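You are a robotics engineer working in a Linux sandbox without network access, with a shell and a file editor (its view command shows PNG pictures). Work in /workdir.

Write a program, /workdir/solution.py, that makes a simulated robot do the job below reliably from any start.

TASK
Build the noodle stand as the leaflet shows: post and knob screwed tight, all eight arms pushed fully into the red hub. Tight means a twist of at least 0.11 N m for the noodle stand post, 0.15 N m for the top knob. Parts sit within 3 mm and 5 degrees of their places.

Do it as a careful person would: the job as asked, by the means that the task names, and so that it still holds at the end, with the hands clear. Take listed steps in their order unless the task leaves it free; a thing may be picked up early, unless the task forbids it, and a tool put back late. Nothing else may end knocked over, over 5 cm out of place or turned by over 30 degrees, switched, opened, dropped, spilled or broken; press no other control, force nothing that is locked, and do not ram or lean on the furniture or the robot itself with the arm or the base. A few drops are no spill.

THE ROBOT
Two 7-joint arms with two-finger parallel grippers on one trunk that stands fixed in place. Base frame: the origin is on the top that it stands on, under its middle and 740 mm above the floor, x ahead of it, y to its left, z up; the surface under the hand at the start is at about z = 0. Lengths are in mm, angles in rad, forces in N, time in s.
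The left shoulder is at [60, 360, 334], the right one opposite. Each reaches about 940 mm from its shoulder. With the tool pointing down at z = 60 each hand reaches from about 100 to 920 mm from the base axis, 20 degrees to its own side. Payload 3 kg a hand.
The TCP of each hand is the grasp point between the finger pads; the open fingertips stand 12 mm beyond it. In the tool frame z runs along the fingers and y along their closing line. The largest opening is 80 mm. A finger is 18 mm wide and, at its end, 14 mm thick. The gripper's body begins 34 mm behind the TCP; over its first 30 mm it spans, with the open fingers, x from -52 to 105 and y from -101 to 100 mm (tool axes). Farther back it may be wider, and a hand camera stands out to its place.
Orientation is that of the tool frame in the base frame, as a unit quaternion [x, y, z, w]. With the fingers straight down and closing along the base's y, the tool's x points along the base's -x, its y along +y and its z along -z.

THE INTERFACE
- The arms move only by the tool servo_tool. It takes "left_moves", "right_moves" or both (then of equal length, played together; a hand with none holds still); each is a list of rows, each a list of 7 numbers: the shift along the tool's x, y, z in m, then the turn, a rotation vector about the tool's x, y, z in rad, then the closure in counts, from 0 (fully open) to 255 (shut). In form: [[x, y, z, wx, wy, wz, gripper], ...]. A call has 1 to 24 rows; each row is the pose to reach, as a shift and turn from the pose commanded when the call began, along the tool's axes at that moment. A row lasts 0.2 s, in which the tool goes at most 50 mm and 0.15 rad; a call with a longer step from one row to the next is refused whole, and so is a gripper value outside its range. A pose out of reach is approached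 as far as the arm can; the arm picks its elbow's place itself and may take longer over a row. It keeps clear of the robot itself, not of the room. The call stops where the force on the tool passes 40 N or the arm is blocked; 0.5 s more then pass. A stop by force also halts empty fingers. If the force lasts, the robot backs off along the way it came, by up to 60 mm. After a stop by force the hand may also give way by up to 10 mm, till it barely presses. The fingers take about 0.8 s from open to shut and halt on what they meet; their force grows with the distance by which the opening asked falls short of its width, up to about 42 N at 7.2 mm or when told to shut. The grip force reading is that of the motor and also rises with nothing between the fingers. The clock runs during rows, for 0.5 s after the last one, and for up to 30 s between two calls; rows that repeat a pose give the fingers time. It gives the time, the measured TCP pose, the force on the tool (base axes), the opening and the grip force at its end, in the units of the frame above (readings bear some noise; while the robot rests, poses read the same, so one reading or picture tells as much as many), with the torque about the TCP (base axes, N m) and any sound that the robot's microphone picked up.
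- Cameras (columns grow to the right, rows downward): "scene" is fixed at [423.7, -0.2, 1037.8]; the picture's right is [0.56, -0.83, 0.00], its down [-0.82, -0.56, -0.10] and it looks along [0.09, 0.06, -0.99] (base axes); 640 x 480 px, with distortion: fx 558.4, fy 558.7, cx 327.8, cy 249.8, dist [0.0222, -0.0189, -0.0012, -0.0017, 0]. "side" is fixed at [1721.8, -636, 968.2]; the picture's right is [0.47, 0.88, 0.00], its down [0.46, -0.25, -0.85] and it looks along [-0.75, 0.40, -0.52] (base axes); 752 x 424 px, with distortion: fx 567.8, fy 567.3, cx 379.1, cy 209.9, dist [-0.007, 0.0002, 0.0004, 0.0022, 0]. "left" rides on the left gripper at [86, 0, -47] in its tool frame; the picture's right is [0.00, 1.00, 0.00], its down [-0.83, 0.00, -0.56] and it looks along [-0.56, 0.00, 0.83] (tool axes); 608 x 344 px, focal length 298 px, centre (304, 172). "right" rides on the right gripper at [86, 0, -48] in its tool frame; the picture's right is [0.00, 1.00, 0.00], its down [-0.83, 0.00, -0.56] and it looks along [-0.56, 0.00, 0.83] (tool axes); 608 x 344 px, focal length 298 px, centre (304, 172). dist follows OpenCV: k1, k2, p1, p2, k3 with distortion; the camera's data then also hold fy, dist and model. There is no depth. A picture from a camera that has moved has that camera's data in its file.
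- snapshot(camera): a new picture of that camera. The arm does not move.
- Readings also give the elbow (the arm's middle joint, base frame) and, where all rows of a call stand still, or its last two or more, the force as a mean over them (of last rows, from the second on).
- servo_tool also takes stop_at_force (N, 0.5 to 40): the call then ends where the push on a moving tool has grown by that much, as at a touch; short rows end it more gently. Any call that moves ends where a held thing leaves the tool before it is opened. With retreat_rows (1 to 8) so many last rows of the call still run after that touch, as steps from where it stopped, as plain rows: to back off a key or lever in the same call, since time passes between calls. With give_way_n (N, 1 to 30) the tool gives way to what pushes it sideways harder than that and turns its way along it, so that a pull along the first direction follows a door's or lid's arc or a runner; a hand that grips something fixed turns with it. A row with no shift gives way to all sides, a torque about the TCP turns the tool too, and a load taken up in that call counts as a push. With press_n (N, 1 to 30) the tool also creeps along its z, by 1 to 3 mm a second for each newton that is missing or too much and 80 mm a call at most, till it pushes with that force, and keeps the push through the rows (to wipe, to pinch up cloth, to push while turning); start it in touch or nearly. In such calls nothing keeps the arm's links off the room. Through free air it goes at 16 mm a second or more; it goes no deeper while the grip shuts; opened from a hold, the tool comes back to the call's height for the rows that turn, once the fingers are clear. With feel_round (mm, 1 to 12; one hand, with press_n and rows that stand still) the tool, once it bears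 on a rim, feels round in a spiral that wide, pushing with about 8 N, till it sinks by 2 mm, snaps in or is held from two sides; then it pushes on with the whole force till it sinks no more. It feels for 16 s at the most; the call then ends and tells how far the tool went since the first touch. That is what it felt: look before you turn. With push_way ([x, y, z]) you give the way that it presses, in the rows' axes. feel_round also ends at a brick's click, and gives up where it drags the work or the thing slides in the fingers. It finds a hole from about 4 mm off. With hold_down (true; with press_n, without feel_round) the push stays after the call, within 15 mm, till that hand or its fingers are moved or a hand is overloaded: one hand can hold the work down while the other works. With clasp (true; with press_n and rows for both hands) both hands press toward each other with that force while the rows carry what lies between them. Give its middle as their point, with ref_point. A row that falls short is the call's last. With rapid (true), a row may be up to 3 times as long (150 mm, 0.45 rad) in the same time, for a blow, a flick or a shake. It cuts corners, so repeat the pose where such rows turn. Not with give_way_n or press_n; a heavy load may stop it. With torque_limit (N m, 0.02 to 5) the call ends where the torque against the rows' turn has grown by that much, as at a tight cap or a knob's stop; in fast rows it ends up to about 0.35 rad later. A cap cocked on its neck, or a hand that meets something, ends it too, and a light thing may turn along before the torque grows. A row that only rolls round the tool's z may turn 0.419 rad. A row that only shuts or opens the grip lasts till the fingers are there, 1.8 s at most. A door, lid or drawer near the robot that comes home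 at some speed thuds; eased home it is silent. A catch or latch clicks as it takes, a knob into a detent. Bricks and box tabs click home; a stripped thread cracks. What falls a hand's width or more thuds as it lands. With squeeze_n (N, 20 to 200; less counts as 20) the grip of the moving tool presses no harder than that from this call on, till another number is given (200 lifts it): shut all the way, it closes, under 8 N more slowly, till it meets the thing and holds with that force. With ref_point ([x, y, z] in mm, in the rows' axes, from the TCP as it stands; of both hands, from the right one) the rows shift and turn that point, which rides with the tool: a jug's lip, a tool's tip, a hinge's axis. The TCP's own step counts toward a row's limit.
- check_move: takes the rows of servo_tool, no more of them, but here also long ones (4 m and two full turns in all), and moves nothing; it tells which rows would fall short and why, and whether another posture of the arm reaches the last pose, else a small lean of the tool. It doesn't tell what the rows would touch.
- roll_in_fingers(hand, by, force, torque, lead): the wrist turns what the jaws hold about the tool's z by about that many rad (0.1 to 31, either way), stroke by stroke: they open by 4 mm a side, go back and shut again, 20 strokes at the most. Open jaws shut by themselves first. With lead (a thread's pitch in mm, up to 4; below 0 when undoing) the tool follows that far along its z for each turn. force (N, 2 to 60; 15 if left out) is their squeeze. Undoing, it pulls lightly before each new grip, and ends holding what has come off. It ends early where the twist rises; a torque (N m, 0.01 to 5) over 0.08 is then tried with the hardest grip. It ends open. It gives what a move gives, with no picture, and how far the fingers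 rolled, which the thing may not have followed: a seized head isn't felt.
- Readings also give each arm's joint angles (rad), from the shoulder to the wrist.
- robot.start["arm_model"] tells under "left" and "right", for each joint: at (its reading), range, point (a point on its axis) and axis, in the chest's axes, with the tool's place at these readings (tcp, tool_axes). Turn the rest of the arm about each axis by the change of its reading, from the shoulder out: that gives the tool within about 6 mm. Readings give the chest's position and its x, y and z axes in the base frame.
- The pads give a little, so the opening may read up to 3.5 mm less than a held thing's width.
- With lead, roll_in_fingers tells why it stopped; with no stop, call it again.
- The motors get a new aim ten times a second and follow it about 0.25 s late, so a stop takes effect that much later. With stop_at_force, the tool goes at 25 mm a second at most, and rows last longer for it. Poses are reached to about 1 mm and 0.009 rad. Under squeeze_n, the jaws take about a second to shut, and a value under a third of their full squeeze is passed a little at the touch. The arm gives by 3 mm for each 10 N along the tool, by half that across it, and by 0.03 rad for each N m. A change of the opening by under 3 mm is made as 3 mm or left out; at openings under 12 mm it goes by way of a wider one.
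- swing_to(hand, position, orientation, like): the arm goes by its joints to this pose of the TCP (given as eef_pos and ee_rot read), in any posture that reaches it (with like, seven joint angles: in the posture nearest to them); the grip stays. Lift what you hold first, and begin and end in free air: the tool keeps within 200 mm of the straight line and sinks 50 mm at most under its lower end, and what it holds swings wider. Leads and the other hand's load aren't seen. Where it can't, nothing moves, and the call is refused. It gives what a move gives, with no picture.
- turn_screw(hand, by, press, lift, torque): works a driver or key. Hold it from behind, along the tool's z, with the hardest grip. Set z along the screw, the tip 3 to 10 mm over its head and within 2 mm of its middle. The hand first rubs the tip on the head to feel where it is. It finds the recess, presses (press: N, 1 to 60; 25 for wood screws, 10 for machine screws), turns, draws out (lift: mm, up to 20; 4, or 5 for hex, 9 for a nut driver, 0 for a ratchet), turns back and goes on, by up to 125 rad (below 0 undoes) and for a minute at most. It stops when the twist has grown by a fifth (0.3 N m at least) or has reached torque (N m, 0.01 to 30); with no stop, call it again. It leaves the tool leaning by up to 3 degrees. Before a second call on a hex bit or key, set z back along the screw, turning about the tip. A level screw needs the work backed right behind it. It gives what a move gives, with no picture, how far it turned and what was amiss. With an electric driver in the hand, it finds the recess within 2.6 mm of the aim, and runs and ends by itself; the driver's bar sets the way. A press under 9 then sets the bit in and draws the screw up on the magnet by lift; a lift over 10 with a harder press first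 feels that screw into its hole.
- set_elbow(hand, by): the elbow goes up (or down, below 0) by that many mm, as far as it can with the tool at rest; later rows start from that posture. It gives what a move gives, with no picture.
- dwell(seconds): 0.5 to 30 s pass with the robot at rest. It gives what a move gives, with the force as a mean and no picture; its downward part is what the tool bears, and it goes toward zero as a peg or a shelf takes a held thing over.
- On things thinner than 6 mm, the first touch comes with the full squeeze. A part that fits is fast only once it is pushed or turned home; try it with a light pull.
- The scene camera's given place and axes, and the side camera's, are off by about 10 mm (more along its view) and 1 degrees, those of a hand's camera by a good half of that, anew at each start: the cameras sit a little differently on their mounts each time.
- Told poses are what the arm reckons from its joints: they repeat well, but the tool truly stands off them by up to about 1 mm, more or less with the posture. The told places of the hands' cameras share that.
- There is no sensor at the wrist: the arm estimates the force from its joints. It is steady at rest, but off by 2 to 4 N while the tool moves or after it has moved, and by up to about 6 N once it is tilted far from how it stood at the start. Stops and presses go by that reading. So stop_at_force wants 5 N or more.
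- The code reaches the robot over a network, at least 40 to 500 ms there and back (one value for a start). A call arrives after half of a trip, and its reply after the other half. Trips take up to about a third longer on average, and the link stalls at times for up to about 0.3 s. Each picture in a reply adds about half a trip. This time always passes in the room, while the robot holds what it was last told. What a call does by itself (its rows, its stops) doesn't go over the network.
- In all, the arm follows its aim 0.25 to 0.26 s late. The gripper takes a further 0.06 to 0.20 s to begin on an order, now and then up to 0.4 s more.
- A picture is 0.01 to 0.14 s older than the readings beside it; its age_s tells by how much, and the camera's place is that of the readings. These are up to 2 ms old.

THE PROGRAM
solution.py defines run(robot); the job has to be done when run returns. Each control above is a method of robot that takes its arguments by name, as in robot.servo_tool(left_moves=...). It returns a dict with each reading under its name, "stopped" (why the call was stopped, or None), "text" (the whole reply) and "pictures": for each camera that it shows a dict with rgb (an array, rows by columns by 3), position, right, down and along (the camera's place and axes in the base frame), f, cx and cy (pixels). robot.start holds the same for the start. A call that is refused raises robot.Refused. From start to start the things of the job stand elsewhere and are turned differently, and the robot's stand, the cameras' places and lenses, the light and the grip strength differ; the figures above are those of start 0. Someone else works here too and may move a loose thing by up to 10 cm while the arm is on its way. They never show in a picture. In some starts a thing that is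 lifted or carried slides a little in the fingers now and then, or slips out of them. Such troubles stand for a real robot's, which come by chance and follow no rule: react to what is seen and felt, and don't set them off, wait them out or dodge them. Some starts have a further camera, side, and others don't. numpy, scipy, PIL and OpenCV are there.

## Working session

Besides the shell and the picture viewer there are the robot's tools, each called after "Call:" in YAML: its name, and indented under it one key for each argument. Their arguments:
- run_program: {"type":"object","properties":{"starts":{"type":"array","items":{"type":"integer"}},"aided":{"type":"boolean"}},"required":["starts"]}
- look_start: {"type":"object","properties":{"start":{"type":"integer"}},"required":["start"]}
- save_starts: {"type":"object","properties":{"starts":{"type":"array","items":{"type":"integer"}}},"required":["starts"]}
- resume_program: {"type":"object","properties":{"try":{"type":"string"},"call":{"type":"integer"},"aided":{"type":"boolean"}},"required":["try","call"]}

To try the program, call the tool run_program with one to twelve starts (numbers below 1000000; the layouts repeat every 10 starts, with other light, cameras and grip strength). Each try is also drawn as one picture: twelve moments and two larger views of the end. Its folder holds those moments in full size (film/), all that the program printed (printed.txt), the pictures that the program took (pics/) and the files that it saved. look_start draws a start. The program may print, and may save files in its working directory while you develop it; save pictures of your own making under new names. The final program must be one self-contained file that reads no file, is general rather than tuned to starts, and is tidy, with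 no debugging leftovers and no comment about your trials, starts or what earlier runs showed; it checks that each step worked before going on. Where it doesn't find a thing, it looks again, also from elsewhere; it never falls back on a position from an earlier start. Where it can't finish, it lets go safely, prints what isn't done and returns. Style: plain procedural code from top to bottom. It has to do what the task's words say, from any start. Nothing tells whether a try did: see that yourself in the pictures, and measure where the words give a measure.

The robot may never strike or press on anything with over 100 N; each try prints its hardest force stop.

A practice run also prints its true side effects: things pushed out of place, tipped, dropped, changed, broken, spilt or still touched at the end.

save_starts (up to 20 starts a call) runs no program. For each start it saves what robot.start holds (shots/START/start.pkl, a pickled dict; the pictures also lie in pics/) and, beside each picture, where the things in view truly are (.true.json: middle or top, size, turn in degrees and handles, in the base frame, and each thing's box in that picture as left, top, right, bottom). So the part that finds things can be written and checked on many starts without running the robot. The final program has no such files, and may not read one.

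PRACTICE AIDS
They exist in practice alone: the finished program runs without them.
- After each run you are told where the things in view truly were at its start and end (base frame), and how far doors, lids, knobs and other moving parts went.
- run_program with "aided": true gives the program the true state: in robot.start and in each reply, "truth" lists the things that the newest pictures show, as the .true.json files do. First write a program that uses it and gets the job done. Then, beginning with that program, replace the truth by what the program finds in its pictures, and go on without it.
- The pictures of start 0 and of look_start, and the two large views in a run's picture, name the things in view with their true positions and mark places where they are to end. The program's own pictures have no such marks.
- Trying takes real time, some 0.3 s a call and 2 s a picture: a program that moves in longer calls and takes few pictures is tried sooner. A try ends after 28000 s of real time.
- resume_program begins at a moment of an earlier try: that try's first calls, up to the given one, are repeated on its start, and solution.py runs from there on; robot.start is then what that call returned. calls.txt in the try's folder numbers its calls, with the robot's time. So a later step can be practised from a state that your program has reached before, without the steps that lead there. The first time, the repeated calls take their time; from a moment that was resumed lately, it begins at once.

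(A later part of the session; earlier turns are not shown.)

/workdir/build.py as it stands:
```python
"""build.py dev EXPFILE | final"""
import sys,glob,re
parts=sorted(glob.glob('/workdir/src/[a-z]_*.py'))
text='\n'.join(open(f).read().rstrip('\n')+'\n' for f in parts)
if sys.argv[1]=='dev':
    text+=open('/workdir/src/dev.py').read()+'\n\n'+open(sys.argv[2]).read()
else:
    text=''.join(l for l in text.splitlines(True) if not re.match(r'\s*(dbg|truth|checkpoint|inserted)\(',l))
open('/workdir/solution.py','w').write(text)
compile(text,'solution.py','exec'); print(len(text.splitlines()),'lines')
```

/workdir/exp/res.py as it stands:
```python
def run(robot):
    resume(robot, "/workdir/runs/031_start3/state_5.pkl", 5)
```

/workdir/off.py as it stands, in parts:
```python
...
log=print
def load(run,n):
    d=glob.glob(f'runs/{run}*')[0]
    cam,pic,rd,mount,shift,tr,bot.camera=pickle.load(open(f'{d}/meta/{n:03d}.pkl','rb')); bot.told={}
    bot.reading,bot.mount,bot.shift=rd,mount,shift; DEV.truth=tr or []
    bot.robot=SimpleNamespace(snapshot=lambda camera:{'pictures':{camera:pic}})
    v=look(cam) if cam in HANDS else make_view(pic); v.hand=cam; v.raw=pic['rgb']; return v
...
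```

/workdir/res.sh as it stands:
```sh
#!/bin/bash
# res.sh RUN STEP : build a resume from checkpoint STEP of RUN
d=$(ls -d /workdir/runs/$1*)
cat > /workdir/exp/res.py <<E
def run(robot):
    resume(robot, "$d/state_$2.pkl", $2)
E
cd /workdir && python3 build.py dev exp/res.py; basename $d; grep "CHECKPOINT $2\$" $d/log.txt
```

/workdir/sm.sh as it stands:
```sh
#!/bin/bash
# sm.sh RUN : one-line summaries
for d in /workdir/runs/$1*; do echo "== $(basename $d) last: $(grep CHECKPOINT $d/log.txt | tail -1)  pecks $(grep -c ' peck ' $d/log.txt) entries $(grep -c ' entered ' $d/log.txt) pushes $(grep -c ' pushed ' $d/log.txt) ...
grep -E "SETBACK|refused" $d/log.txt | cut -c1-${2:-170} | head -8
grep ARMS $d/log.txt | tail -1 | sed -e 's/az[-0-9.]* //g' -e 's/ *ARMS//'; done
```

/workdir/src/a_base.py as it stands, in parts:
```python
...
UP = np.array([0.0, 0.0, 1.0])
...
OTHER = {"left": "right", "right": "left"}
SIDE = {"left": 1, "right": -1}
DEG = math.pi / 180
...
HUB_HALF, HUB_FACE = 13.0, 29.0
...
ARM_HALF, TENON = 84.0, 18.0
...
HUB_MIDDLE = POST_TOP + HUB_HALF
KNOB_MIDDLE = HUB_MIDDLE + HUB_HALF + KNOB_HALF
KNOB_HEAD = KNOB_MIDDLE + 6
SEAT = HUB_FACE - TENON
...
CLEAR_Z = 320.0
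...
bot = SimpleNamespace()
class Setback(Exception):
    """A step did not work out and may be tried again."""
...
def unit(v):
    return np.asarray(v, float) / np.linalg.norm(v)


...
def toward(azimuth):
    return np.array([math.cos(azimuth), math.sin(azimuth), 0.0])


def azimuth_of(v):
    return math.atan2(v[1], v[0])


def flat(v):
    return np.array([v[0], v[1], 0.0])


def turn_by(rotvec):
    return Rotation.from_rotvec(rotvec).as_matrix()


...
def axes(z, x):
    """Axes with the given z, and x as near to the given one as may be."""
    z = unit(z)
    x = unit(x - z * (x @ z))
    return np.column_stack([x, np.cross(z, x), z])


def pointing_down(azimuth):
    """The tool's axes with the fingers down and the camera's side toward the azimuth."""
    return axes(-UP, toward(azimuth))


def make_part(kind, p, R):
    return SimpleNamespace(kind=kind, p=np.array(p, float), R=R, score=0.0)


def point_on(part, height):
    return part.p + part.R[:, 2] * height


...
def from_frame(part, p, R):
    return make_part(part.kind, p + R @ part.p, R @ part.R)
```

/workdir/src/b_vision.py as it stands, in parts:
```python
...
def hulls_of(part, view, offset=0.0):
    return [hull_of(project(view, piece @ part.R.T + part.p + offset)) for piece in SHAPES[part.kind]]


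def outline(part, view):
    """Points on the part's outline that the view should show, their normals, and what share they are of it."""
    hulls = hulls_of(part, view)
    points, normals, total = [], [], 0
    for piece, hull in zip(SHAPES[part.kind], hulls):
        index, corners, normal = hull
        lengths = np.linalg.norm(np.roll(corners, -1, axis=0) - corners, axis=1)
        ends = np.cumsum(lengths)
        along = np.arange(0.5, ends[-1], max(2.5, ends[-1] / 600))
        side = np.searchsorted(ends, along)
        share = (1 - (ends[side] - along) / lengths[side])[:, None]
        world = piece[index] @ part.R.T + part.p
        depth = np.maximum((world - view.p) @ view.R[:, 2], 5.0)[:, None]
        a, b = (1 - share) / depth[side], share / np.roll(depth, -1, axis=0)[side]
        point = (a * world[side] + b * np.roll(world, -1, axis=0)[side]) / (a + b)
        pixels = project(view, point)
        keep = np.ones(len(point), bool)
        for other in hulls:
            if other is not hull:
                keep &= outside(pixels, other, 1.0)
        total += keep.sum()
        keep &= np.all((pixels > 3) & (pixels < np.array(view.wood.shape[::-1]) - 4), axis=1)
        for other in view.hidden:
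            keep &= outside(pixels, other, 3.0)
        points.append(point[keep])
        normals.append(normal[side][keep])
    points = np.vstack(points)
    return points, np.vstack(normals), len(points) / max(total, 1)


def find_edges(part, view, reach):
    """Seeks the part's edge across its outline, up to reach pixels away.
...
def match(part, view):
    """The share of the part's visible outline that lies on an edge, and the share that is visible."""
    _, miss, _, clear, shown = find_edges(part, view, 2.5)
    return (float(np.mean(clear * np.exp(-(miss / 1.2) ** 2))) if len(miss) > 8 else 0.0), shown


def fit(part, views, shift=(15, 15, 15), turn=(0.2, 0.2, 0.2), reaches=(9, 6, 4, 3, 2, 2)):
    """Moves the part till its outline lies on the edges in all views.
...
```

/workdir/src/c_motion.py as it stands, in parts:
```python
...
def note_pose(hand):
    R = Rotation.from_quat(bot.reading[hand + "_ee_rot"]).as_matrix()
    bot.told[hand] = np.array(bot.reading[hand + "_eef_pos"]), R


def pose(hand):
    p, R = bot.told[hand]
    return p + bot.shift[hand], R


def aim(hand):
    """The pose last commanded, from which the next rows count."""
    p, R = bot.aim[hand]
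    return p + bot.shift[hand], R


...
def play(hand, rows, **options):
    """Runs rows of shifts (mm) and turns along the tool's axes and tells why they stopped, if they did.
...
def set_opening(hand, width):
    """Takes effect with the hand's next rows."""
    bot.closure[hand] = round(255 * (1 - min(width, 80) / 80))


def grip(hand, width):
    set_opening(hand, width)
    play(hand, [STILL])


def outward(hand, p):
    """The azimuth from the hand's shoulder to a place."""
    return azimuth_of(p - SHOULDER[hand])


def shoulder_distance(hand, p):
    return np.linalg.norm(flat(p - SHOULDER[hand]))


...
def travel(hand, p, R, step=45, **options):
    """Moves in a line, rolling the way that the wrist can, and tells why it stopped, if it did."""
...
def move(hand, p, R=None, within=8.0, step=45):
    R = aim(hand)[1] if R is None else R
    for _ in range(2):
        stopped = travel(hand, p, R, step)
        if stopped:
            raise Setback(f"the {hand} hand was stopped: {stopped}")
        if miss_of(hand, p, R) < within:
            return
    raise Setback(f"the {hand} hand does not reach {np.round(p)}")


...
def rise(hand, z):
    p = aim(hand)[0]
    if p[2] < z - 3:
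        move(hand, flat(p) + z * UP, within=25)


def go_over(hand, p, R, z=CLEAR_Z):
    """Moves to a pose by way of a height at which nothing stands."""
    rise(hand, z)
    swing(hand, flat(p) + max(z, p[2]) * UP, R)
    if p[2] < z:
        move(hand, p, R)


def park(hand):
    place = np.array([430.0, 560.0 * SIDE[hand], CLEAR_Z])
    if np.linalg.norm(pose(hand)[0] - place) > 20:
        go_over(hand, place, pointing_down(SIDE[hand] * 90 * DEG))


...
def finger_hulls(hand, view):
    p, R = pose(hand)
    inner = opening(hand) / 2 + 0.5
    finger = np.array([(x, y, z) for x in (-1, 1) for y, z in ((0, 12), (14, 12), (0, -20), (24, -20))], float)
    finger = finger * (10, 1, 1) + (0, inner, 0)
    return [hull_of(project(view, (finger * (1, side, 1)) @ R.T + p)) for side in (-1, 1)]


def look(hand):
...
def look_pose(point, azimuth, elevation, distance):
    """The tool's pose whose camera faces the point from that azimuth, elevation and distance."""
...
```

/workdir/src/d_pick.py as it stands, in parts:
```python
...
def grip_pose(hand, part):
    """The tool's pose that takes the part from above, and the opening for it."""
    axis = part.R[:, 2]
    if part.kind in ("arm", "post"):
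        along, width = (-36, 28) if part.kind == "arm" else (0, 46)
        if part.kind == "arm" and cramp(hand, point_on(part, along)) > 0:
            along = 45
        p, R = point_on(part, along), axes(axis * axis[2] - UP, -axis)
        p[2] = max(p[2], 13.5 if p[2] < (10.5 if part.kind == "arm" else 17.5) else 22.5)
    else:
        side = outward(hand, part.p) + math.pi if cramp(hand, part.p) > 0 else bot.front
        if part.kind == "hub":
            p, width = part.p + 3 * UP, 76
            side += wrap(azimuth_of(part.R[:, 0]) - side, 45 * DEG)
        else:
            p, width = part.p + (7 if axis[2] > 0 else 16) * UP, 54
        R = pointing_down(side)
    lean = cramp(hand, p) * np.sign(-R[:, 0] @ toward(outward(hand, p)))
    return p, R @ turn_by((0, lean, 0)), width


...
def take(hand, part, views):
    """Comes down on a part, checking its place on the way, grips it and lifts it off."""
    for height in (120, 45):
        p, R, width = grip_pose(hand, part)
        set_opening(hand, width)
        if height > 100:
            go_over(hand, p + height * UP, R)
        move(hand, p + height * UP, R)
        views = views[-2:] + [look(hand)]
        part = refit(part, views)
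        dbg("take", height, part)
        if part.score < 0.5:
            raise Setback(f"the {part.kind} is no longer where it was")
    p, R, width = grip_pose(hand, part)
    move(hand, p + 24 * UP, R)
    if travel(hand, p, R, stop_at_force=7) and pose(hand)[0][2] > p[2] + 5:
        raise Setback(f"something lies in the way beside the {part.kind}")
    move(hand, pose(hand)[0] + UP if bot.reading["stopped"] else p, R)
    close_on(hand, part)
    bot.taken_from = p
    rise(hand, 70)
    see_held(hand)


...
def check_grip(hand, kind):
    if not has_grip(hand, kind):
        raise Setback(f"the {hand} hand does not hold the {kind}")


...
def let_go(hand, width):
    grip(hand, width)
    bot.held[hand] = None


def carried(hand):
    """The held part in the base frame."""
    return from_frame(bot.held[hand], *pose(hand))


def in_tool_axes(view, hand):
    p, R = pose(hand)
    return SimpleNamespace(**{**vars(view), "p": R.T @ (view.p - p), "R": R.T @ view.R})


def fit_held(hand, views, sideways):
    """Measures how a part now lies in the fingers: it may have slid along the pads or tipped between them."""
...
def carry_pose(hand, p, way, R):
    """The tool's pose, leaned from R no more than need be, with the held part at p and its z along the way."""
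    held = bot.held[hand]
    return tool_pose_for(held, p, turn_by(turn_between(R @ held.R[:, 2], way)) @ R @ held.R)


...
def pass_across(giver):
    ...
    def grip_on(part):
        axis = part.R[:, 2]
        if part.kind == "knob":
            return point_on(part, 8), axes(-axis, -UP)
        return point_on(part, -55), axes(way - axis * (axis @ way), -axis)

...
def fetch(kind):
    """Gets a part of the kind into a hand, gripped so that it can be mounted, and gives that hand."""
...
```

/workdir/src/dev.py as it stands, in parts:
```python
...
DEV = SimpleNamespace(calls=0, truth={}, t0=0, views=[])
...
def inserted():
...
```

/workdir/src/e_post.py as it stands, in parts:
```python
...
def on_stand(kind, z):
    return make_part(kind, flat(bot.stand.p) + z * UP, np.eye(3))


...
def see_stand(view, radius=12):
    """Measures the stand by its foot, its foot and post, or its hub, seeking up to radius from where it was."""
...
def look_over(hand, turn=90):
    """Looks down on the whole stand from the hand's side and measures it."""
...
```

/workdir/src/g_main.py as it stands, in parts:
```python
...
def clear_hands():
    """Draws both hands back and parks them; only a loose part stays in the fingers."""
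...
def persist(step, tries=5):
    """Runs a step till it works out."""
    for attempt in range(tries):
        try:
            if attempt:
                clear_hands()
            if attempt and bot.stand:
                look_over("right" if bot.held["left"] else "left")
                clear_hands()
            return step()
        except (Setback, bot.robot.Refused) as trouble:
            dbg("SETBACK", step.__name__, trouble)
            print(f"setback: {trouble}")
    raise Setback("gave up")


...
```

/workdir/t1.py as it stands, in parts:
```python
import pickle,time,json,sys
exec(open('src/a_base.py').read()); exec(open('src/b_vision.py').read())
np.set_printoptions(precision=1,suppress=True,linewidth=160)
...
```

View /workdir/v/a.png

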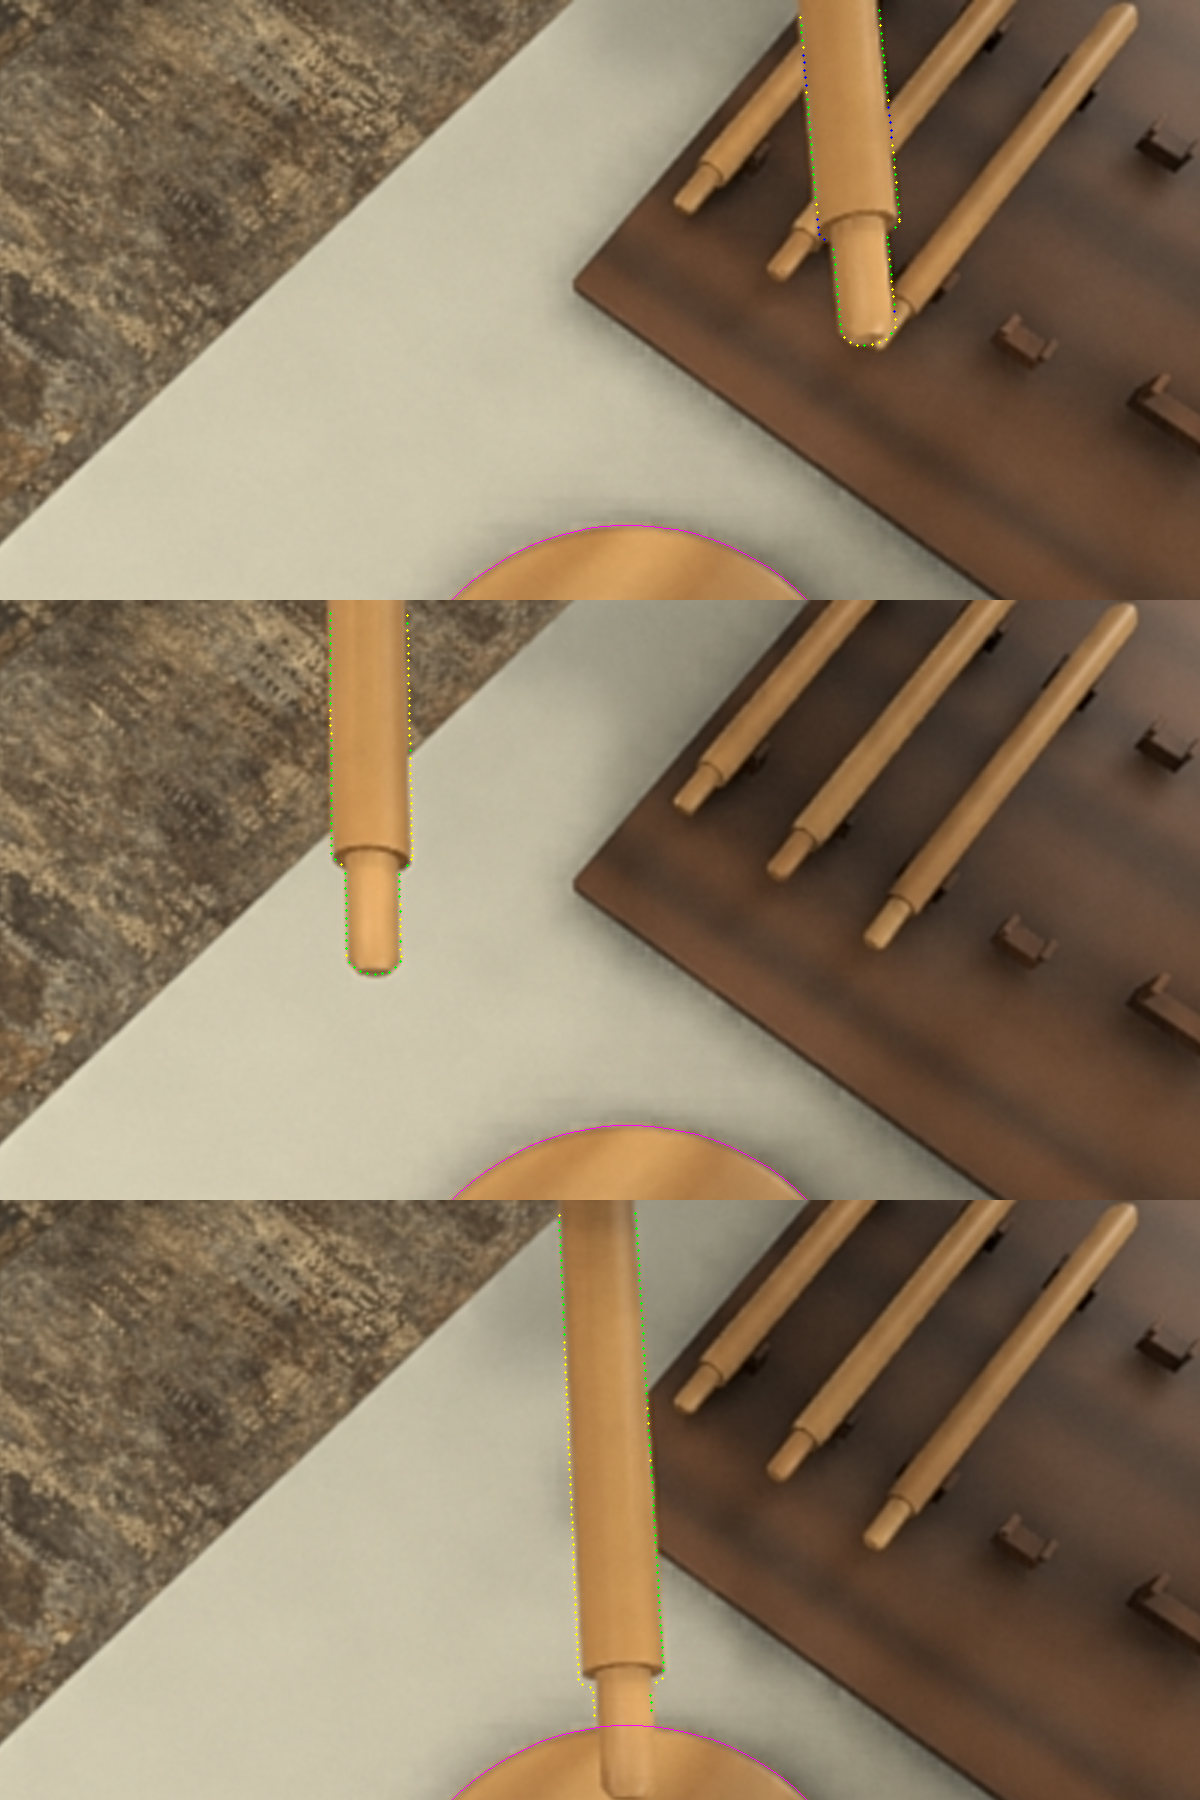

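```bash
cd /workdir && cat > t8.py <<'E'
from off import *
from off import _fmt
def tv(run,n,hand):
    v=load(run,n)
    note_pose(hand)
    v.hidden += hulls_of(make_part('foot',[490.9,-116.6,0],np.eye(3)),v)
    w=in_tool_axes(v,hand)
    p,R=pose(hand); t=[t for t in DEV.truth if 'drying' in t['name'] and np.linalg.norm(t['centre']-p)<60][0]
    print(n,p,bot.reading[hand+'_ee_rot'],'true',R.T@(t['centre']-p),t['tilt'],t['yaw'],t['foot_top_z'],t.get('size'), azimuth_of(R[:,0])/DEG, R[2,0]/DEG)
    return w
for ns in ((275,277,279),(284,286,288)):
  vs=[tv('033_start4',n,'right') for n in ns]
  for tip in (0,2,4,6):
    held=from_frame(make_part('arm',[-38,0,0],axes([-1,0,0],UP)),np.zeros(3),turn_by((0,tip*DEG,0)))
    out=[]
    for v in vs:
        s=fit(held,[v],(6,4,0.01),(0.001,0.001,.03),(14,10,7,5,3,2,2))
        pts,miss,sl,clear,_=find_edges(s,v,2.5)
        out.append(f"tip{np.round(point_on(s,84),1)} s{s.score:.2f} m{np.median(miss):.2f}")
    print(tip,*out)
E
python3 t8.py
```

```text
275 [ 608.92 -284.13  199.95] [0.926, -0.378, 0.01, 0.004] true [-38.32   2.28   3.13] 86 63.0 [184.0, 208.0] [12.0, 12.0, 168.0] -44.411380421729056 1.2337929883673824
277 [ 661.32 -230.93  198.75] [0.925, -0.379, 0.011, 0.007] true [-38.46   1.38   2.77] 86 65.0 [182.0, 208.0] [12.0, 12.0, 168.0] -44.55734677311583 1.4708100560592574
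279 [ 608.32 -229.93  197.45] [0.925, -0.379, -0.017, -0.009] true [-37.59   2.11   2.89] 90 46.0 [189.0, 203.0] [12.0, 12.0, 168.0] -44.55660760992368 -2.193622552133663
0 tip[-123.8   -0.3    0. ] s0.63 m-0.26 tip[-124.     1.3    0. ] s0.76 m-0.62 tip[-122.    1.    0.] s0.75 m-0.61
2 tip[-122.3    0.9    4.3] s0.67 m0.02 tip[-122.6    0.2    4.3] s0.90 m-0.35 tip[-121.3    1.1    4.3] s0.89 m-0.38
4 tip[-121.2    2.2    8.5] s0.63 m0.27 tip[-121.2   -0.9    8.5] s0.97 m-0.09 tip[-120.4    1.2    8.5] s0.97 m-0.12
6 tip[-120.     3.4   12.8] s0.57 m0.45 tip[-119.8   -2.    12.8] s0.95 m0.15 tip[-119.6    1.3   12.8] s0.96 m0.12
284 [ 611.42 -284.83  197.75] [0.927, -0.375, -0.015, -0.006] true [-37.61   1.91   2.97] 90 48.0 [188.0, 203.0] [12.0, 12.0, 168.0] -44.04980853639804 -1.8508287078954921
286 [ 663.22 -229.33  197.75] [0.927, -0.375, -0.016, -0.005] true [-37.84   2.82   3.03] 90 48.0 [188.0, 203.0] [12.0, 12.0, 168.0] -44.052306100070346 -1.9140313792760033
288 [ 606.72 -227.83  197.15] [0.926, -0.378, -0.022, -0.007] true [-38.5    1.63   2.93] 90 44.0 [188.0, 203.0] [12.0, 12.0, 168.0] -44.416123212825106 -2.6353151692181465
0 tip[-123.3    0.4    0. ] s0.65 m-0.26 tip[-123.9    3.4    0. ] s0.74 m-0.68 tip[-122.5    1.     0. ] s0.77 m-0.56
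2 tip[-121.5    1.7    4.3] s0.69 m0.04 tip[-122.     2.2    4.3] s0.91 m-0.32 tip[-121.8    1.     4.3] s0.90 m-0.33
4 tip[-119.6    3.     8.5] s0.64 m0.25 tip[-120.2    1.1    8.5] s0.97 m-0.07 tip[-120.9    1.1    8.5] s0.96 m-0.10
6 tip[-120.7    4.3   12.8] s0.44 m0.49 tip[-118.4   -0.1   12.8] s0.94 m0.19 tip[-120.1    1.1   12.8] s0.94 m0.16
```

```bash
cd /workdir && cp -r src src_bak2 && cat > src/f_arms.py <<'E'

# ---------------------------------------------------------------- arms

def hole_azimuth(hole):
    return azimuth_of(bot.stand.R[:, 0]) + hole * 45 * DEG


def seated_arm(hole):
    """An arm that is fully in its hole, where it droops a little."""
    way = toward(hole_azimuth(hole))
    axis = unit(0.04 * UP - way)
    return make_part("arm", bot.stand.p + HUB_FACE * way - (ARM_HALF - TENON) * axis, axes(axis, UP))


def butt_offsets(arm, views):
    """For each view that shows the arm's butt end, how much farther out it lies than it should."""
    for view in views:
        points, miss, slope, clear, _ = find_edges(arm, view, 8)
        rate = -slope @ arm.R[:, 2]
        end = ((points - arm.p) @ arm.R[:, 2] < 1 - ARM_HALF) & (rate * np.linalg.norm(arm.p - view.p) > 0.35 * view.f)
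        if end.any():
            yield np.median(np.where(clear[end] > 0.5, miss[end] / rate[end], TENON))


def see_arm(hole, views):
    """Tells how well an arm fits what the views show at a hole, and how far it stands out."""
    seated = seated_arm(hole)
    views = [covered(view, bot.stand, on_stand("knob", KNOB_MIDDLE)) for view in views]
    seen = fit(seated, views, (3, 3, 0.5), (0.005, 0.005, 0.04))
    seen.p += seen.R[:, 2] * ((seated.p - seen.p) @ seen.R[:, 2])
    return np.mean([match(seen, view)[0] for view in views]), min(butt_offsets(seen, views), default=0.0)


def count_arms(hand):
    """Looks at the stand from two sides and notes, for each filled hole, how far its arm stands out."""
    views = [look_over(hand, turn) for turn in (110, 40)]
    seen = {hole: see_arm(hole, views) for hole in range(8)}
    bot.arms = {hole: gap for hole, (score, gap) in seen.items() if score > 0.45}
    dbg("count", [(hole, round(score, 2), round(float(gap), 1)) for hole, (score, gap) in seen.items()])
    inserted()


def next_holes():
    """The free holes that complete the first cross, or else all free holes."""
    free = [hole for hole in range(8) if hole not in bot.arms]
    return [hole for hole in free if all((hole - other) % 2 == 0 for other in bot.arms)] or free


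def turn_stand(hand, angle):
    """Turns the stand by its knob, clockwise so that no thread loosens, with most of its weight in the hand."""
    angle = min(angle, 110 * DEG)
    set_opening(hand, 70)
    azimuth = outward(hand, bot.stand.p) + SIDE[hand] * 100 * DEG + angle
    go_over(hand, flat(bot.stand.p) + (KNOB_HEAD + 30) * UP, pointing_down(azimuth))
    see_stand(look(hand))
    move(hand, flat(bot.stand.p) + KNOB_HEAD * UP)
    grip(hand, 0)
    check_grip(hand, "knob")
    count = math.ceil(angle / 0.1)
    play(hand, [(0, 0, -1.5, 0, 0, angle * n / count) for n in range(count + 1)] + [(0, 0, 0, 0, 0, angle)] * 2)
    grip(hand, 70)
    bot.stand.R = turn_by(-angle * UP) @ bot.stand.R
    rise(hand, CLEAR_Z)


def room_for(hand, p, R, angle=0.0):
    """How far a hand that points down at p, and its wrist, keep from the stand, were that turned by the angle."""
    points = np.array([bot.stand.p + HUB_FACE * toward(n * 45 * DEG) for n in range(8)]
                      + [bot.stand.p + r * toward(hole_azimuth(hole) - angle)
                         for hole in bot.arms for r in range(50, 190, 15)])
    x, y, _ = ((points - p) @ pointing_down(azimuth_of(R[:, 0]))).T
    ahead, aside, _ = ((points - p + 207 * R[:, 2]) @ pointing_down(outward(hand, p))).T
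    return min(np.maximum(abs(x - 25) - 85, abs(y) - 102).min(),
               np.maximum(abs(ahead + 98) - 63, abs(aside * SIDE[hand] - 22) - 110).min(), 15.0)


def make_room(hand, part):
    """Turns the stand if one of its arms lies in the way of the hand that is to come down on a part."""
    p, R, _ = grip_pose(hand, part)
    for _ in range(4 if bot.arms else 0):
        angle = max(np.arange(0, 360, 5) * DEG, key=lambda turn: room_for(hand, p, R, turn))
        dbg("room", room_for(hand, p, R), angle / DEG, room_for(hand, p, R, angle))
        if room_for(hand, p, R, angle) < room_for(hand, p, R) + 8:
            return
        turn_stand(hand, angle)
        count_arms(hand)


def entry_turn(holder):
    """How far the way into the hub has to turn from straight across the holding hand for the other one to reach."""
    hand, away = OTHER[holder], outward(holder, bot.stand.p)
    turns = SIDE[hand] * np.arange(0, 37, 4) * DEG
    return min(turns, key=lambda turn: max(710, shoulder_distance(hand, bot.stand.p + 180 * toward(away + turn))))


def present_hole(holder, wanted):
    """Turns one of the wanted holes to where the other hand can get at it, and gives that hole."""
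    for _ in range(6):
        count_arms(holder)
        goal = outward(holder, bot.stand.p) + entry_turn(holder)
        angles = {hole: (hole_azimuth(hole) - goal + 7 * DEG) % (2 * math.pi) - 7 * DEG for hole in wanted()}
        if not angles:
            raise Setback("the stand's arms are not as they were")
        hole = min(angles, key=angles.get)
        if angles[hole] < 7 * DEG:
            return hole
        turn_stand(holder, angles[hole])
    raise Setback("the stand does not turn")


def hold_stand(holder):
    """Grips the knob with the hand leaning back, which leaves room for the other one and puts its camera over it."""
    R = axes(toward(outward(holder, bot.stand.p) + entry_turn(holder) / 2) - UP, UP)
    p = flat(bot.stand.p) + KNOB_HEAD * UP
    set_opening(holder, 70)
    move(holder, p - 70 * R[:, 2] + 30 * UP, R, within=25)
    move(holder, p - 30 * R[:, 2], R)
    move(holder, p, R)
    grip(holder, 0)
    check_grip(holder, "knob")


def leave_stand(holder):
    grip(holder, 70)
    p, R = aim(holder)
    move(holder, p - 60 * R[:, 2] + 45 * UP, within=25)


def side_view(hand):
    """The other hand's view, from low down, of the arm before its hole, set right by the hub that it shows too."""
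    view = covered(look(OTHER[hand]), on_stand("knob", KNOB_MIDDLE), *map(seated_arm, bot.arms))
    hub = fit(bot.stand, [view], (2, 2, 2), (0, 0, 0), (6, 4, 3, 2, 2))
    dbg("side", hub, hub.p - bot.stand.p)
    if hub.score < 0.4:
        raise Setback("the hub is not seen from the side")
    view.hidden += finger_hulls(hand, view)
    view.p = view.p + bot.stand.p - hub.p
    return in_tool_axes(view, hand)


def top_view(hand):
    """The holding hand's view of the arm before its hole; wood does not show against the foot."""
    view = look(OTHER[hand])
    see_stand(view)
    return in_tool_axes(covered(view, on_stand("foot", 0)), hand)


def slide_in(hand, hole):
    """Lines the held arm up with a hole, has the other hand hold the stand, and pushes the arm home."""
    def at(tip, above=0.0):
        azimuth = hole_azimuth(hole)
        p = bot.stand.p + (tip + ARM_HALF) * toward(azimuth) + above * UP
        return carry_pose(hand, p, -toward(azimuth), pointing_down(azimuth))

    def tip_distance():
        return np.linalg.norm(flat(point_on(carried(hand), ARM_HALF) - bot.stand.p))

    holder, azimuth = OTHER[hand], hole_azimuth(hole)
    move(holder, *look_pose(bot.stand.p + 50 * toward(azimuth), azimuth + SIDE[holder] * 105 * DEG,
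                            (20 + 6 * (bot.attempt % 3)) * DEG, 330), within=25)
    rise(hand, HUB_MIDDLE + 55)
    move(hand, *at(70, 55))
    move(hand, *at(60))
    fit_held(hand, [side_view(hand)], 1)
    move(hand, *at(46))
    side = side_view(hand)
    fit_held(hand, [side], 1)
    hold_stand(holder)
    for above in (0, 0, 1.5, -1.5):
        move(hand, *at(40, above))
        fit_held(hand, [side, top_view(hand)], 3)
        dbg("front", point_on(carried(hand), ARM_HALF) - bot.stand.p)
        move(hand, *at(34, above))
        travel(hand, *at(19, above), step=1.5, stop_at_force=7)
        dbg("entered", tip_distance())
        if tip_distance() < 23:
            push_home(hand, hole, at(SEAT - 4, above)[0])
            dbg("pushed", tip_distance())
            let_go(hand, 40)
            return
        move(hand, *at(46, above))
    raise Setback("the arm does not go into the hole")


def push_home(hand, hole, p):
    """Pushes toward the hub, to p and a little farther if need be, till the hand feels the arm seated."""
    way = toward(hole_azimuth(hole))
    R, before = aim(hand)[1], bot.reading[hand + "_contact_force"]
    for farther in (0, 2, 4, 6):
        stopped = travel(hand, p - farther * way, R, step=2)
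        dbg("push", farther, np.subtract(bot.reading[hand + "_contact_force"], before) @ way)
        if stopped or np.array(bot.reading[hand + "_contact_force"]) @ way > 6:
            return


def push_butt(hand, hole):
    """Pushes an arm that sits in its hole home with the shut fingers."""
    way, R = toward(hole_azimuth(hole)), pointing_down(hole_azimuth(hole))
    touch = bot.stand.p + (SEAT + 2 * ARM_HALF + 9) * way - 6 * UP
    set_opening(hand, 0)
    go_over(hand, touch + 25 * way, R)
    push_home(hand, hole, touch - 3 * way)
    move(hand, touch + 25 * way, R)
    set_opening(hand, 40)


def mount_arm():
    hand = fetch("arm")
    holder, p = OTHER[hand], aim(hand)[0]
    away = flat(p - bot.stand.p)
    move(hand, p + max(0, 325 - np.linalg.norm(away)) * unit(away), within=25)
    hole = present_hole(holder, next_holes)
    slide_in(hand, hole)
    rise(hand, HUB_MIDDLE + 50)
    park(hand)
    view = look(holder)
    see_stand(view)
    score, bot.arms[hole] = see_arm(hole, [view])
    dbg("mounted", hole, score, bot.arms[hole])
    inserted()
    leave_stand(holder)
    if score < 0.45:
        del bot.arms[hole]
        raise Setback("the arm did not stay in its hole")


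def finish_arms():
    """Checks that all eight arms are there and pushes home any that seems to stand out."""
    pushed = set()

    def standing_out():
        return [hole for hole, gap in bot.arms.items() if gap > (2.0 if hole not in pushed else 5.0)]

    for _ in range(12):
        park("right")
        count_arms("left")
        if len(bot.arms) < 8:
            mount_arm()
        elif standing_out():
            suspects = standing_out()
            hole = present_hole("left", lambda: suspects)
            hold_stand("left")
            push_butt("right", hole)
            pushed.add(hole)
            park("right")
            leave_stand("left")
        else:
            return
    raise Setback("not all arms are fully in")
E
python3 - <<'E'
import re
def sub(f,a,b):
    t=open(f).read(); assert t.count(a)==1,(f,a,t.count(a)); open(f,'w').write(t.replace(a,b))
sub('src/b_vision.py','''def outline(part, view):''','''def covered(view, *parts):
    """The view without what lies before or behind the parts."""
    return SimpleNamespace(**{**vars(view), "hidden": view.hidden + [h for p in parts for h in hulls_of(p, view)]})


def outline(part, view):''')
sub('src/d_pick.py','along = 45','along = 28')
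sub('src/d_pick.py','point_on(part, -55)','point_on(part, -38)')
sub('src/d_pick.py','    bot.taken_from = p\n','')
sub('src/c_motion.py','''        move(hand, flat(p) + z * UP, within=25)''','''        too_far = max(0, shoulder_distance(hand, p) - 765)
        move(hand, flat(p) + z * UP - too_far * toward(outward(hand, p)), within=25)''')
sub('src/g_main.py','''    for attempt in range(tries):
        try:
            if attempt:
                clear_hands()
            if attempt and bot.stand:''','''    for bot.attempt in range(tries):
        try:
            if bot.attempt:
                clear_hands()
            if bot.attempt and bot.stand:''')
E
cat > /workdir/edit.py <<'E'
def sub(f,a,b):
    f='/workdir/src/'+f; t=open(f).read(); assert t.count(a)==1,(f,a,t.count(a)); open(f,'w').write(t.replace(a,b))
E
cat > t9.py <<'E'
from off import *
import re
def dbg(*a): pass
for run in ('032','033_start4'):
    L=open(glob.glob(f'runs/{run}*')[0]+'/log.txt').read().split('\n')
    cs=[i for i,l in enumerate(L) if ' count ' in l]
    for i in cs[::3]:
        ns=[int(l.split()[0]) for l in L[:i] if ' snap ' in l][-2:]
        st=[l for l in L[:i] if ' stand <' in l][-1]
        p=eval(re.search(r'\[.*?\]',st).group()); yaw=float(re.search(r'yaw(\S+)',st).group(1))
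        bot.stand=make_part('hub',[p[0],p[1],199],axes(UP,toward(yaw*DEG))); bot.placed={'knob'}
        vs=[load(run,n) for n in ns]
        print(run,ns,*[f"{s:.2f}/{g:4.1f}" if s>.3 else f"{s:.2f}     " for s,g in (see_arm(h,vs) for h in range(8))])
E
python3 t9.py; grep -E "pushed" runs/033_start4/log.txt runs/032*/log.txt | cut -d' ' -f2- | tr '\n' ';'
```

```text
032 [308, 310] 0.04      0.01      0.04      0.05      0.04      0.00      0.05      0.77/-0.6
032 [381, 383] 0.05      0.83/ 0.5 0.00      0.03      0.05      0.01      0.04      0.70/ 2.0
032 [490, 492] 0.10      0.85/ 1.4 0.02      0.82/ 1.0 0.08      0.71/ 0.6 0.03      0.87/ 0.2
032 [563, 565] 0.68/ 0.5 0.86/-0.1 0.02      0.79/ 3.5 0.01      0.91/ 0.1 0.05      0.64/ 1.3
032 [673, 675] 0.81/ 1.2 0.63/ 1.4 0.69/ 0.9 0.88/ 0.6 0.89/ 0.1 0.87/-0.2 0.01      0.92/-0.1
033_start4 [261, 263] 0.04      0.01      0.08      0.05      0.03      0.01      0.32/18.0 0.03     
033_start4 [361, 363] 0.25      0.04      0.03      0.00      0.08      0.05      0.05      0.86/ 0.8
033_start4 [471, 473] 0.04      0.87/ 0.4 0.07      0.83/ 0.7 0.03      0.01      0.09      0.67/ 1.7
033_start4 [543, 545] 0.04      0.72/ 0.7 0.00      0.92/ 1.0 0.02      0.72/ 0.9 0.01      0.84/ 0.7
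033_start4 [653, 655] 0.68/ 2.3 0.76/ 1.3 0.90/ 0.2 0.79/-0.3 0.00      0.85/ 1.0 0.04      0.69/ 1.8
033_start4 [726, 728] 0.88/ 0.3 0.90/ 0.9 0.81/ 0.3 0.71/ 0.8 0.71/ 0.9 0.83/ 0.7 0.02      0.88/ 1.8
033_start4 [773, 775] 0.72/ 0.7 0.68/ 1.2 0.59/ 1.3 0.82/ 1.1 0.90/-0.1 0.85/-0.1 0.89/-1.4 0.86/ 0.1
033_start4 [801, 803] 0.70/ 1.6 0.67/ 1.7 0.60/ 1.3 0.81/ 0.5 0.88/ 0.2 0.86/ 0.3 0.91/-0.5 0.82/ 0.3
033_start4 [821, 823] 0.71/ 1.2 0.67/ 1.4 0.58/ 1.1 0.82/ 0.6 0.90/-0.2 0.91/ 0.0 0.90/-1.2 0.84/ 0.9
033_start4 [857, 859] 0.68/ 1.5 0.57/ 1.5 0.91/-0.1 0.87/-0.3 0.88/ 0.3 0.88/ 0.5 0.85/ 0.5 0.67/ 1.5
pushed 9.617 7.355;pushed 10.096 7.141;pushed 9.784 6.492;pushed 9.901 7.531;pushed 10.176 8.067;pushed 9.899 8.363;pushed 10.009 8.628;pushed 10.264 7.921;pushed 9.880 5.498;pushed 9.527 6.996;pushed 9.587 7.760;pushed 10.227 5.493;pushed 9.992 7.201;pushed 9.984 7.178;pushed 9.771 5.871;
```

```bash
cd /workdir && python3 - <<'E'
from edit import sub
sub('f_arms.py','''    views = [look_over(hand, turn) for turn in (110, 40)]
''','''    first, place = look_over(hand, 110), bot.stand.p
    views = [first, look_over(hand, 40)]
    first.p = first.p + bot.stand.p - place
''')
sub('f_arms.py','(2.0 if hole','(2.5 if hole')
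sub('f_arms.py','''    R, before = aim(hand)[1], bot.reading[hand + "_contact_force"]
''','''    R = aim(hand)[1]
''')
sub('f_arms.py','np.subtract(bot.reading[hand + "_contact_force"], before) @ way','np.array(bot.reading[hand + "_contact_force"]) @ way')
E
./res.sh 033_start0 4
```

```text
1538 lines
033_start0
@220 CHECKPOINT 4
```

Call:
resume_program:
  try: "033_start0"
  call: 220
  aided: true

```text
start 0: the program ran to its end; ended at 1148 s after 553 calls; force stops 0; side effects: none; picture: runs/034_start0/film.png
truly, at the start (base frame, mm): noodle stand foot middle [434.0, -7.0, 20.0], turned 112.0 degrees; arm hub middle [242.0, 79.0, 22.0], turned 135.0 degrees; drying arm middle [695.0, -112.0, 23.0], turned 48.0 degrees; drying arm middle [666.0, -143.0, 23.0], turned 48.0 degrees; drying arm middle [638.0, -174.0, 23.0], turned 48.0 degrees; drying arm middle [610.0, -205.0, 23.0], turned 48.0 degrees; drying arm middle [332.0, 263.0, 23.0], turned -135.0 degrees; drying arm middle [302.0, 233.0, 23.0], turned -135.0 degrees; drying arm middle [273.0, 204.0, 23.0], turned -135.0 degrees; drying arm middle [243.0, 174.0, 23.0], turned -135.0 degrees; noodle stand post middle [575.0, -256.0, 30.0], turned 48.0 degrees; top knob middle [166.0, 183.0, 28.0], turned -173.0 degrees; left noodle board middle [626.0, -193.0, 13.0], turned 138.0 degrees; right noodle board middle [254.0, 191.0, 11.0], turned 135.0 degrees; small yellow t-shirt middle [528.0, -574.0, 38.0], its own corners (two of the hem, then the upper outer ends) [[519.0, -566.0, 27.0], [523.0, -589.0, 5.0], [585.0, -548.0, 5.0], [499.0, -661.0, 7.0]], the middle of its top edge [566.0, -622.0, 5.0], 18% lying open
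truly, at the end (base frame, mm): noodle stand foot middle [436.0, -8.0, 20.0], turned -116.0 degrees; arm hub middle [435.0, -8.0, 199.0], turned 1.0 degrees; drying arm middle [504.0, -74.0, 196.0], turned 35.0 degrees; drying arm middle [369.0, -75.0, 196.0], turned -55.0 degrees; drying arm middle [503.0, 60.0, 196.0], turned 124.0 degrees; drying arm middle [367.0, 59.0, 196.0], turned -145.0 degrees; drying arm middle [531.0, -6.0, 196.0], turned -78.0 degrees; drying arm middle [437.0, -103.0, 196.0], turned -168.0 degrees; drying arm middle [340.0, -9.0, 196.0], turned 102.0 degrees; drying arm middle [434.0, 88.0, 196.0], turned 12.0 degrees; noodle stand post middle [436.0, -8.0, 126.0], turned -2.0 degrees; top knob middle [436.0, -8.0, 231.0], turned 43.0 degrees; small yellow t-shirt middle [528.0, -574.0, 38.0], its own corners (two of the hem, then the upper outer ends) [[519.0, -566.0, 27.0], [523.0, -589.0, 5.0], [585.0, -548.0, 5.0], [499.0, -661.0, 7.0]], the middle of its top edge [566.0, -622.0, 5.0], 18% lying open; ironing basket middle [536.0, -577.0, 23.0], turned -135.0 degrees
```

```bash
cd /workdir; ./sm.sh 034; grep -E "^@.* (side|held|front|entered|push|pushed|room|offered) " runs/034_start0/log.txt | cut -c1-190 | head -48; cat runs/034_start0/printed.txt
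```

```text
== 034_start0 last: @770 CHECKPOINT 13  pecks 0 entries 9 pushes 8 butts 0
 hub [435.  -8. 199.] 1.0 0 | r95.5 z196 t92; r94.0 z196 t92; r96.2 z196 t92; r95.5 z196 t92; r96.0 z196 t92; r95.0 z196 t92; r95.0 z196 t92; r96.0 z196 t92
@238 held <arm [27.8, 0.0, 4.0] z[-0.99, 0.0, -0.141] s0.00> -> <arm [28.1, 0.2, 2.2] z[-0.99, 0.001, -0.141] s0.99> TRUE [26.8 -0.1  3.9] t90
@242 held <arm [28.1, 0.2, 2.2] z[-0.99, 0.001, -0.141] s0.99> -> <arm [27.9, 0.0, 4.6] z[-0.995, -0.008, -0.1] s0.81> TRUE [28.  -0.2  3.6] t90
@245 offered <arm [477.9, -5.0, 389.3] z[-0.994, 0.111, 0.001] s0.00> -> <arm [476.1, -0.8, 389.8] z[-0.991, 0.134, 0.005] s0.90>
@254 held <arm [-37.2, 0.0, -0.3] z[-1.0, 0.0, -0.0] s0.00> -> <arm [-36.0, -0.6, -2.4] z[-1.0, 0.011, 0.014] s0.86> TRUE [-35.1  -0.2  -1.4] t89
@263 side <hub [439.2, -8.7, 198.9] yaw-3.8 s0.89> [-0.72 -0.44 -0.11]
@263 held <arm [-36.0, -0.6, -2.4] z[-1.0, 0.011, 0.014] s0.86> -> <arm [-34.5, -0.6, -0.8] z[-1.0, 0.012, 0.024] s0.75> TRUE [-34.6   1.1  -0.6] t89
@265 side <hub [439.3, -8.6, 198.9] yaw-3.8 s0.90> [-0.64 -0.4  -0.1 ]
@265 held <arm [-34.5, -0.6, -0.8] z[-1.0, 0.012, 0.024] s0.75> -> <arm [-34.3, -0.5, -0.8] z[-1.0, 0.013, 0.019] s0.71> TRUE [-35.    1.1  -0.8] t90
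@271 held <arm [-34.3, -0.5, -0.8] z[-1.0, 0.013, 0.019] s0.71> -> <arm [-34.3, 0.6, -0.5] z[-1.0, 0.003, 0.017] s0.74> TRUE [-34.5   0.9  -0.9] t90
@271 front [ 24.76 -29.96  -0.04]
@273 entered 19.041
@274 push 0 10.518
@274 pushed 9.884
@286 room 15.000 0.000 15.000
@299 held <arm [28.5, 0.0, 4.0] z[-0.992, -0.0, -0.128] s0.00> -> <arm [28.7, 0.3, 2.3] z[-0.993, -0.005, -0.121] s0.96> TRUE [27.6  0.4  3.2] t90
@303 held <arm [28.7, 0.3, 2.3] z[-0.993, -0.005, -0.121] s0.96> -> <arm [28.5, 0.0, 4.4] z[-0.996, -0.009, -0.089] s0.78> TRUE [28.5  0.3  3.2] t90
@306 offered <arm [478.1, -4.2, 390.7] z[-0.995, 0.096, -0.005] s0.00> -> <arm [476.8, 0.0, 390.9] z[-0.993, 0.114, -0.0] s0.91>
@315 held <arm [-37.5, 0.0, -0.4] z[-1.0, -0.0, 0.003] s0.00> -> <arm [-36.3, -0.5, -2.2] z[-1.0, 0.011, 0.014] s0.89> TRUE [-34.9  -0.7  -1.3] t89
@336 side <hub [439.3, -6.8, 199.0] yaw-88.0 s0.91> [-0.7  -0.34  0.01]
@336 held <arm [-36.3, -0.5, -2.2] z[-1.0, 0.011, 0.014] s0.89> -> <arm [-34.8, -0.6, -1.3] z[-1.0, 0.013, 0.02] s0.73> TRUE [-35.3   1.6  -1.8] t90
@338 side <hub [439.5, -6.8, 199.0] yaw-88.0 s0.92> [-0.57 -0.26  0.04]
@338 held <arm [-34.8, -0.6, -1.3] z[-1.0, 0.013, 0.02] s0.73> -> <arm [-34.6, -0.5, -1.0] z[-1.0, 0.014, 0.017] s0.73> TRUE [-35.1   2.   -1.4] t90
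@344 held <arm [-34.6, -0.5, -1.0] z[-1.0, 0.014, 0.017] s0.73> -> <arm [-34.7, 0.8, -0.6] z[-1.0, 0.003, 0.015] s0.75> TRUE [-34.9   1.2  -1.3] t90
@344 front [ 27.8  -27.52  -0.7 ]
@346 entered 19.539
@347 push 0 8.278
@347 pushed 10.263
@359 room 15.000 0.000 15.000
@372 held <arm [28.0, 0.0, 2.7] z[-0.996, -0.0, -0.085] s0.00> -> <arm [28.2, 0.3, 0.1] z[-0.997, -0.004, -0.082] s0.98> TRUE [28.1  0.2  1.5] t90
@376 held <arm [28.2, 0.3, 0.1] z[-0.997, -0.004, -0.082] s0.98> -> <arm [28.2, -0.1, 2.1] z[-0.999, -0.007, -0.051] s0.84> TRUE [28.8  0.1  1.2] t90
@379 offered <arm [477.3, -1.9, 388.9] z[-0.998, 0.059, -0.007] s0.00> -> <arm [477.4, 1.6, 389.2] z[-0.997, 0.075, -0.001] s0.91>
@388 held <arm [-37.9, 0.0, 0.2] z[-1.0, -0.0, -0.0] s0.00> -> <arm [-37.5, -0.5, -1.6] z[-1.0, 0.012, 0.007] s0.88> TRUE [-36.7   0.3  -0.4] t89
@409 side <hub [438.6, -6.7, 198.8] yaw-178.8 s0.93> [-0.68 -0.13 -0.18]
@409 held <arm [-37.5, -0.5, -1.6] z[-1.0, 0.012, 0.007] s0.88> -> <arm [-35.7, -0.6, -0.2] z[-1.0, 0.014, 0.025] s0.78> TRUE [-36.5   1.8  -1.1] t89
@411 side <hub [438.6, -6.6, 198.9] yaw-178.8 s0.93> [-0.67 -0.06 -0.15]
@411 held <arm [-35.7, -0.6, -0.2] z[-1.0, 0.014, 0.025] s0.78> -> <arm [-34.9, -0.6, 0.2] z[-0.999, 0.018, 0.028] s0.78> TRUE [-36.7   1.2  -0. ] t90
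@417 held <arm [-34.9, -0.6, 0.2] z[-0.999, 0.018, 0.028] s0.78> -> <arm [-35.5, 0.6, 0.4] z[-1.0, 0.005, 0.028] s0.71> TRUE [-36.5   1.7   0. ] t91
@417 front [ 27.51 -27.38  -0.04]
@419 entered 19.031
@420 push 0 9.517
@420 pushed 10.493
@432 room 15.000 0.000 15.000
@445 held <arm [28.0, 0.0, 1.1] z[-1.0, -0.0, -0.03] s0.00> -> <arm [28.0, 0.2, -1.3] z[-1.0, -0.002, -0.016] s0.98> TRUE [27.8  0.1 -0.1] t90
@449 held <arm [28.0, 0.2, -1.3] z[-1.0, -0.002, -0.016] s0.98> -> <arm [28.0, -0.1, 0.3] z[-1.0, -0.006, 0.004] s0.74> TRUE [28.   0.3 -0.2] t90
@452 offered <arm [477.0, -0.5, 389.6] z[-1.0, 0.002, -0.008] s0.00> -> <arm [476.1, 3.4, 389.9] z[-1.0, 0.009, -0.004] s0.92>
@461 held <arm [-38.2, 0.0, 0.1] z[-1.0, -0.0, 0.002] s0.00> -> <arm [-37.5, -0.5, -1.7] z[-1.0, 0.011, 0.008] s0.89> TRUE [-37.   -0.3  -0.2] t89
@482 side <hub [437.4, -5.0, 199.1] yaw92.3 s0.92> [-0.82 -0.14  0.08]
@482 held <arm [-37.5, -0.5, -1.7] z[-1.0, 0.011, 0.008] s0.89> -> <arm [-36.5, -0.6, -0.3] z[-1.0, 0.012, 0.022] s0.75> TRUE [-37.2   1.4  -1. ] t90
```

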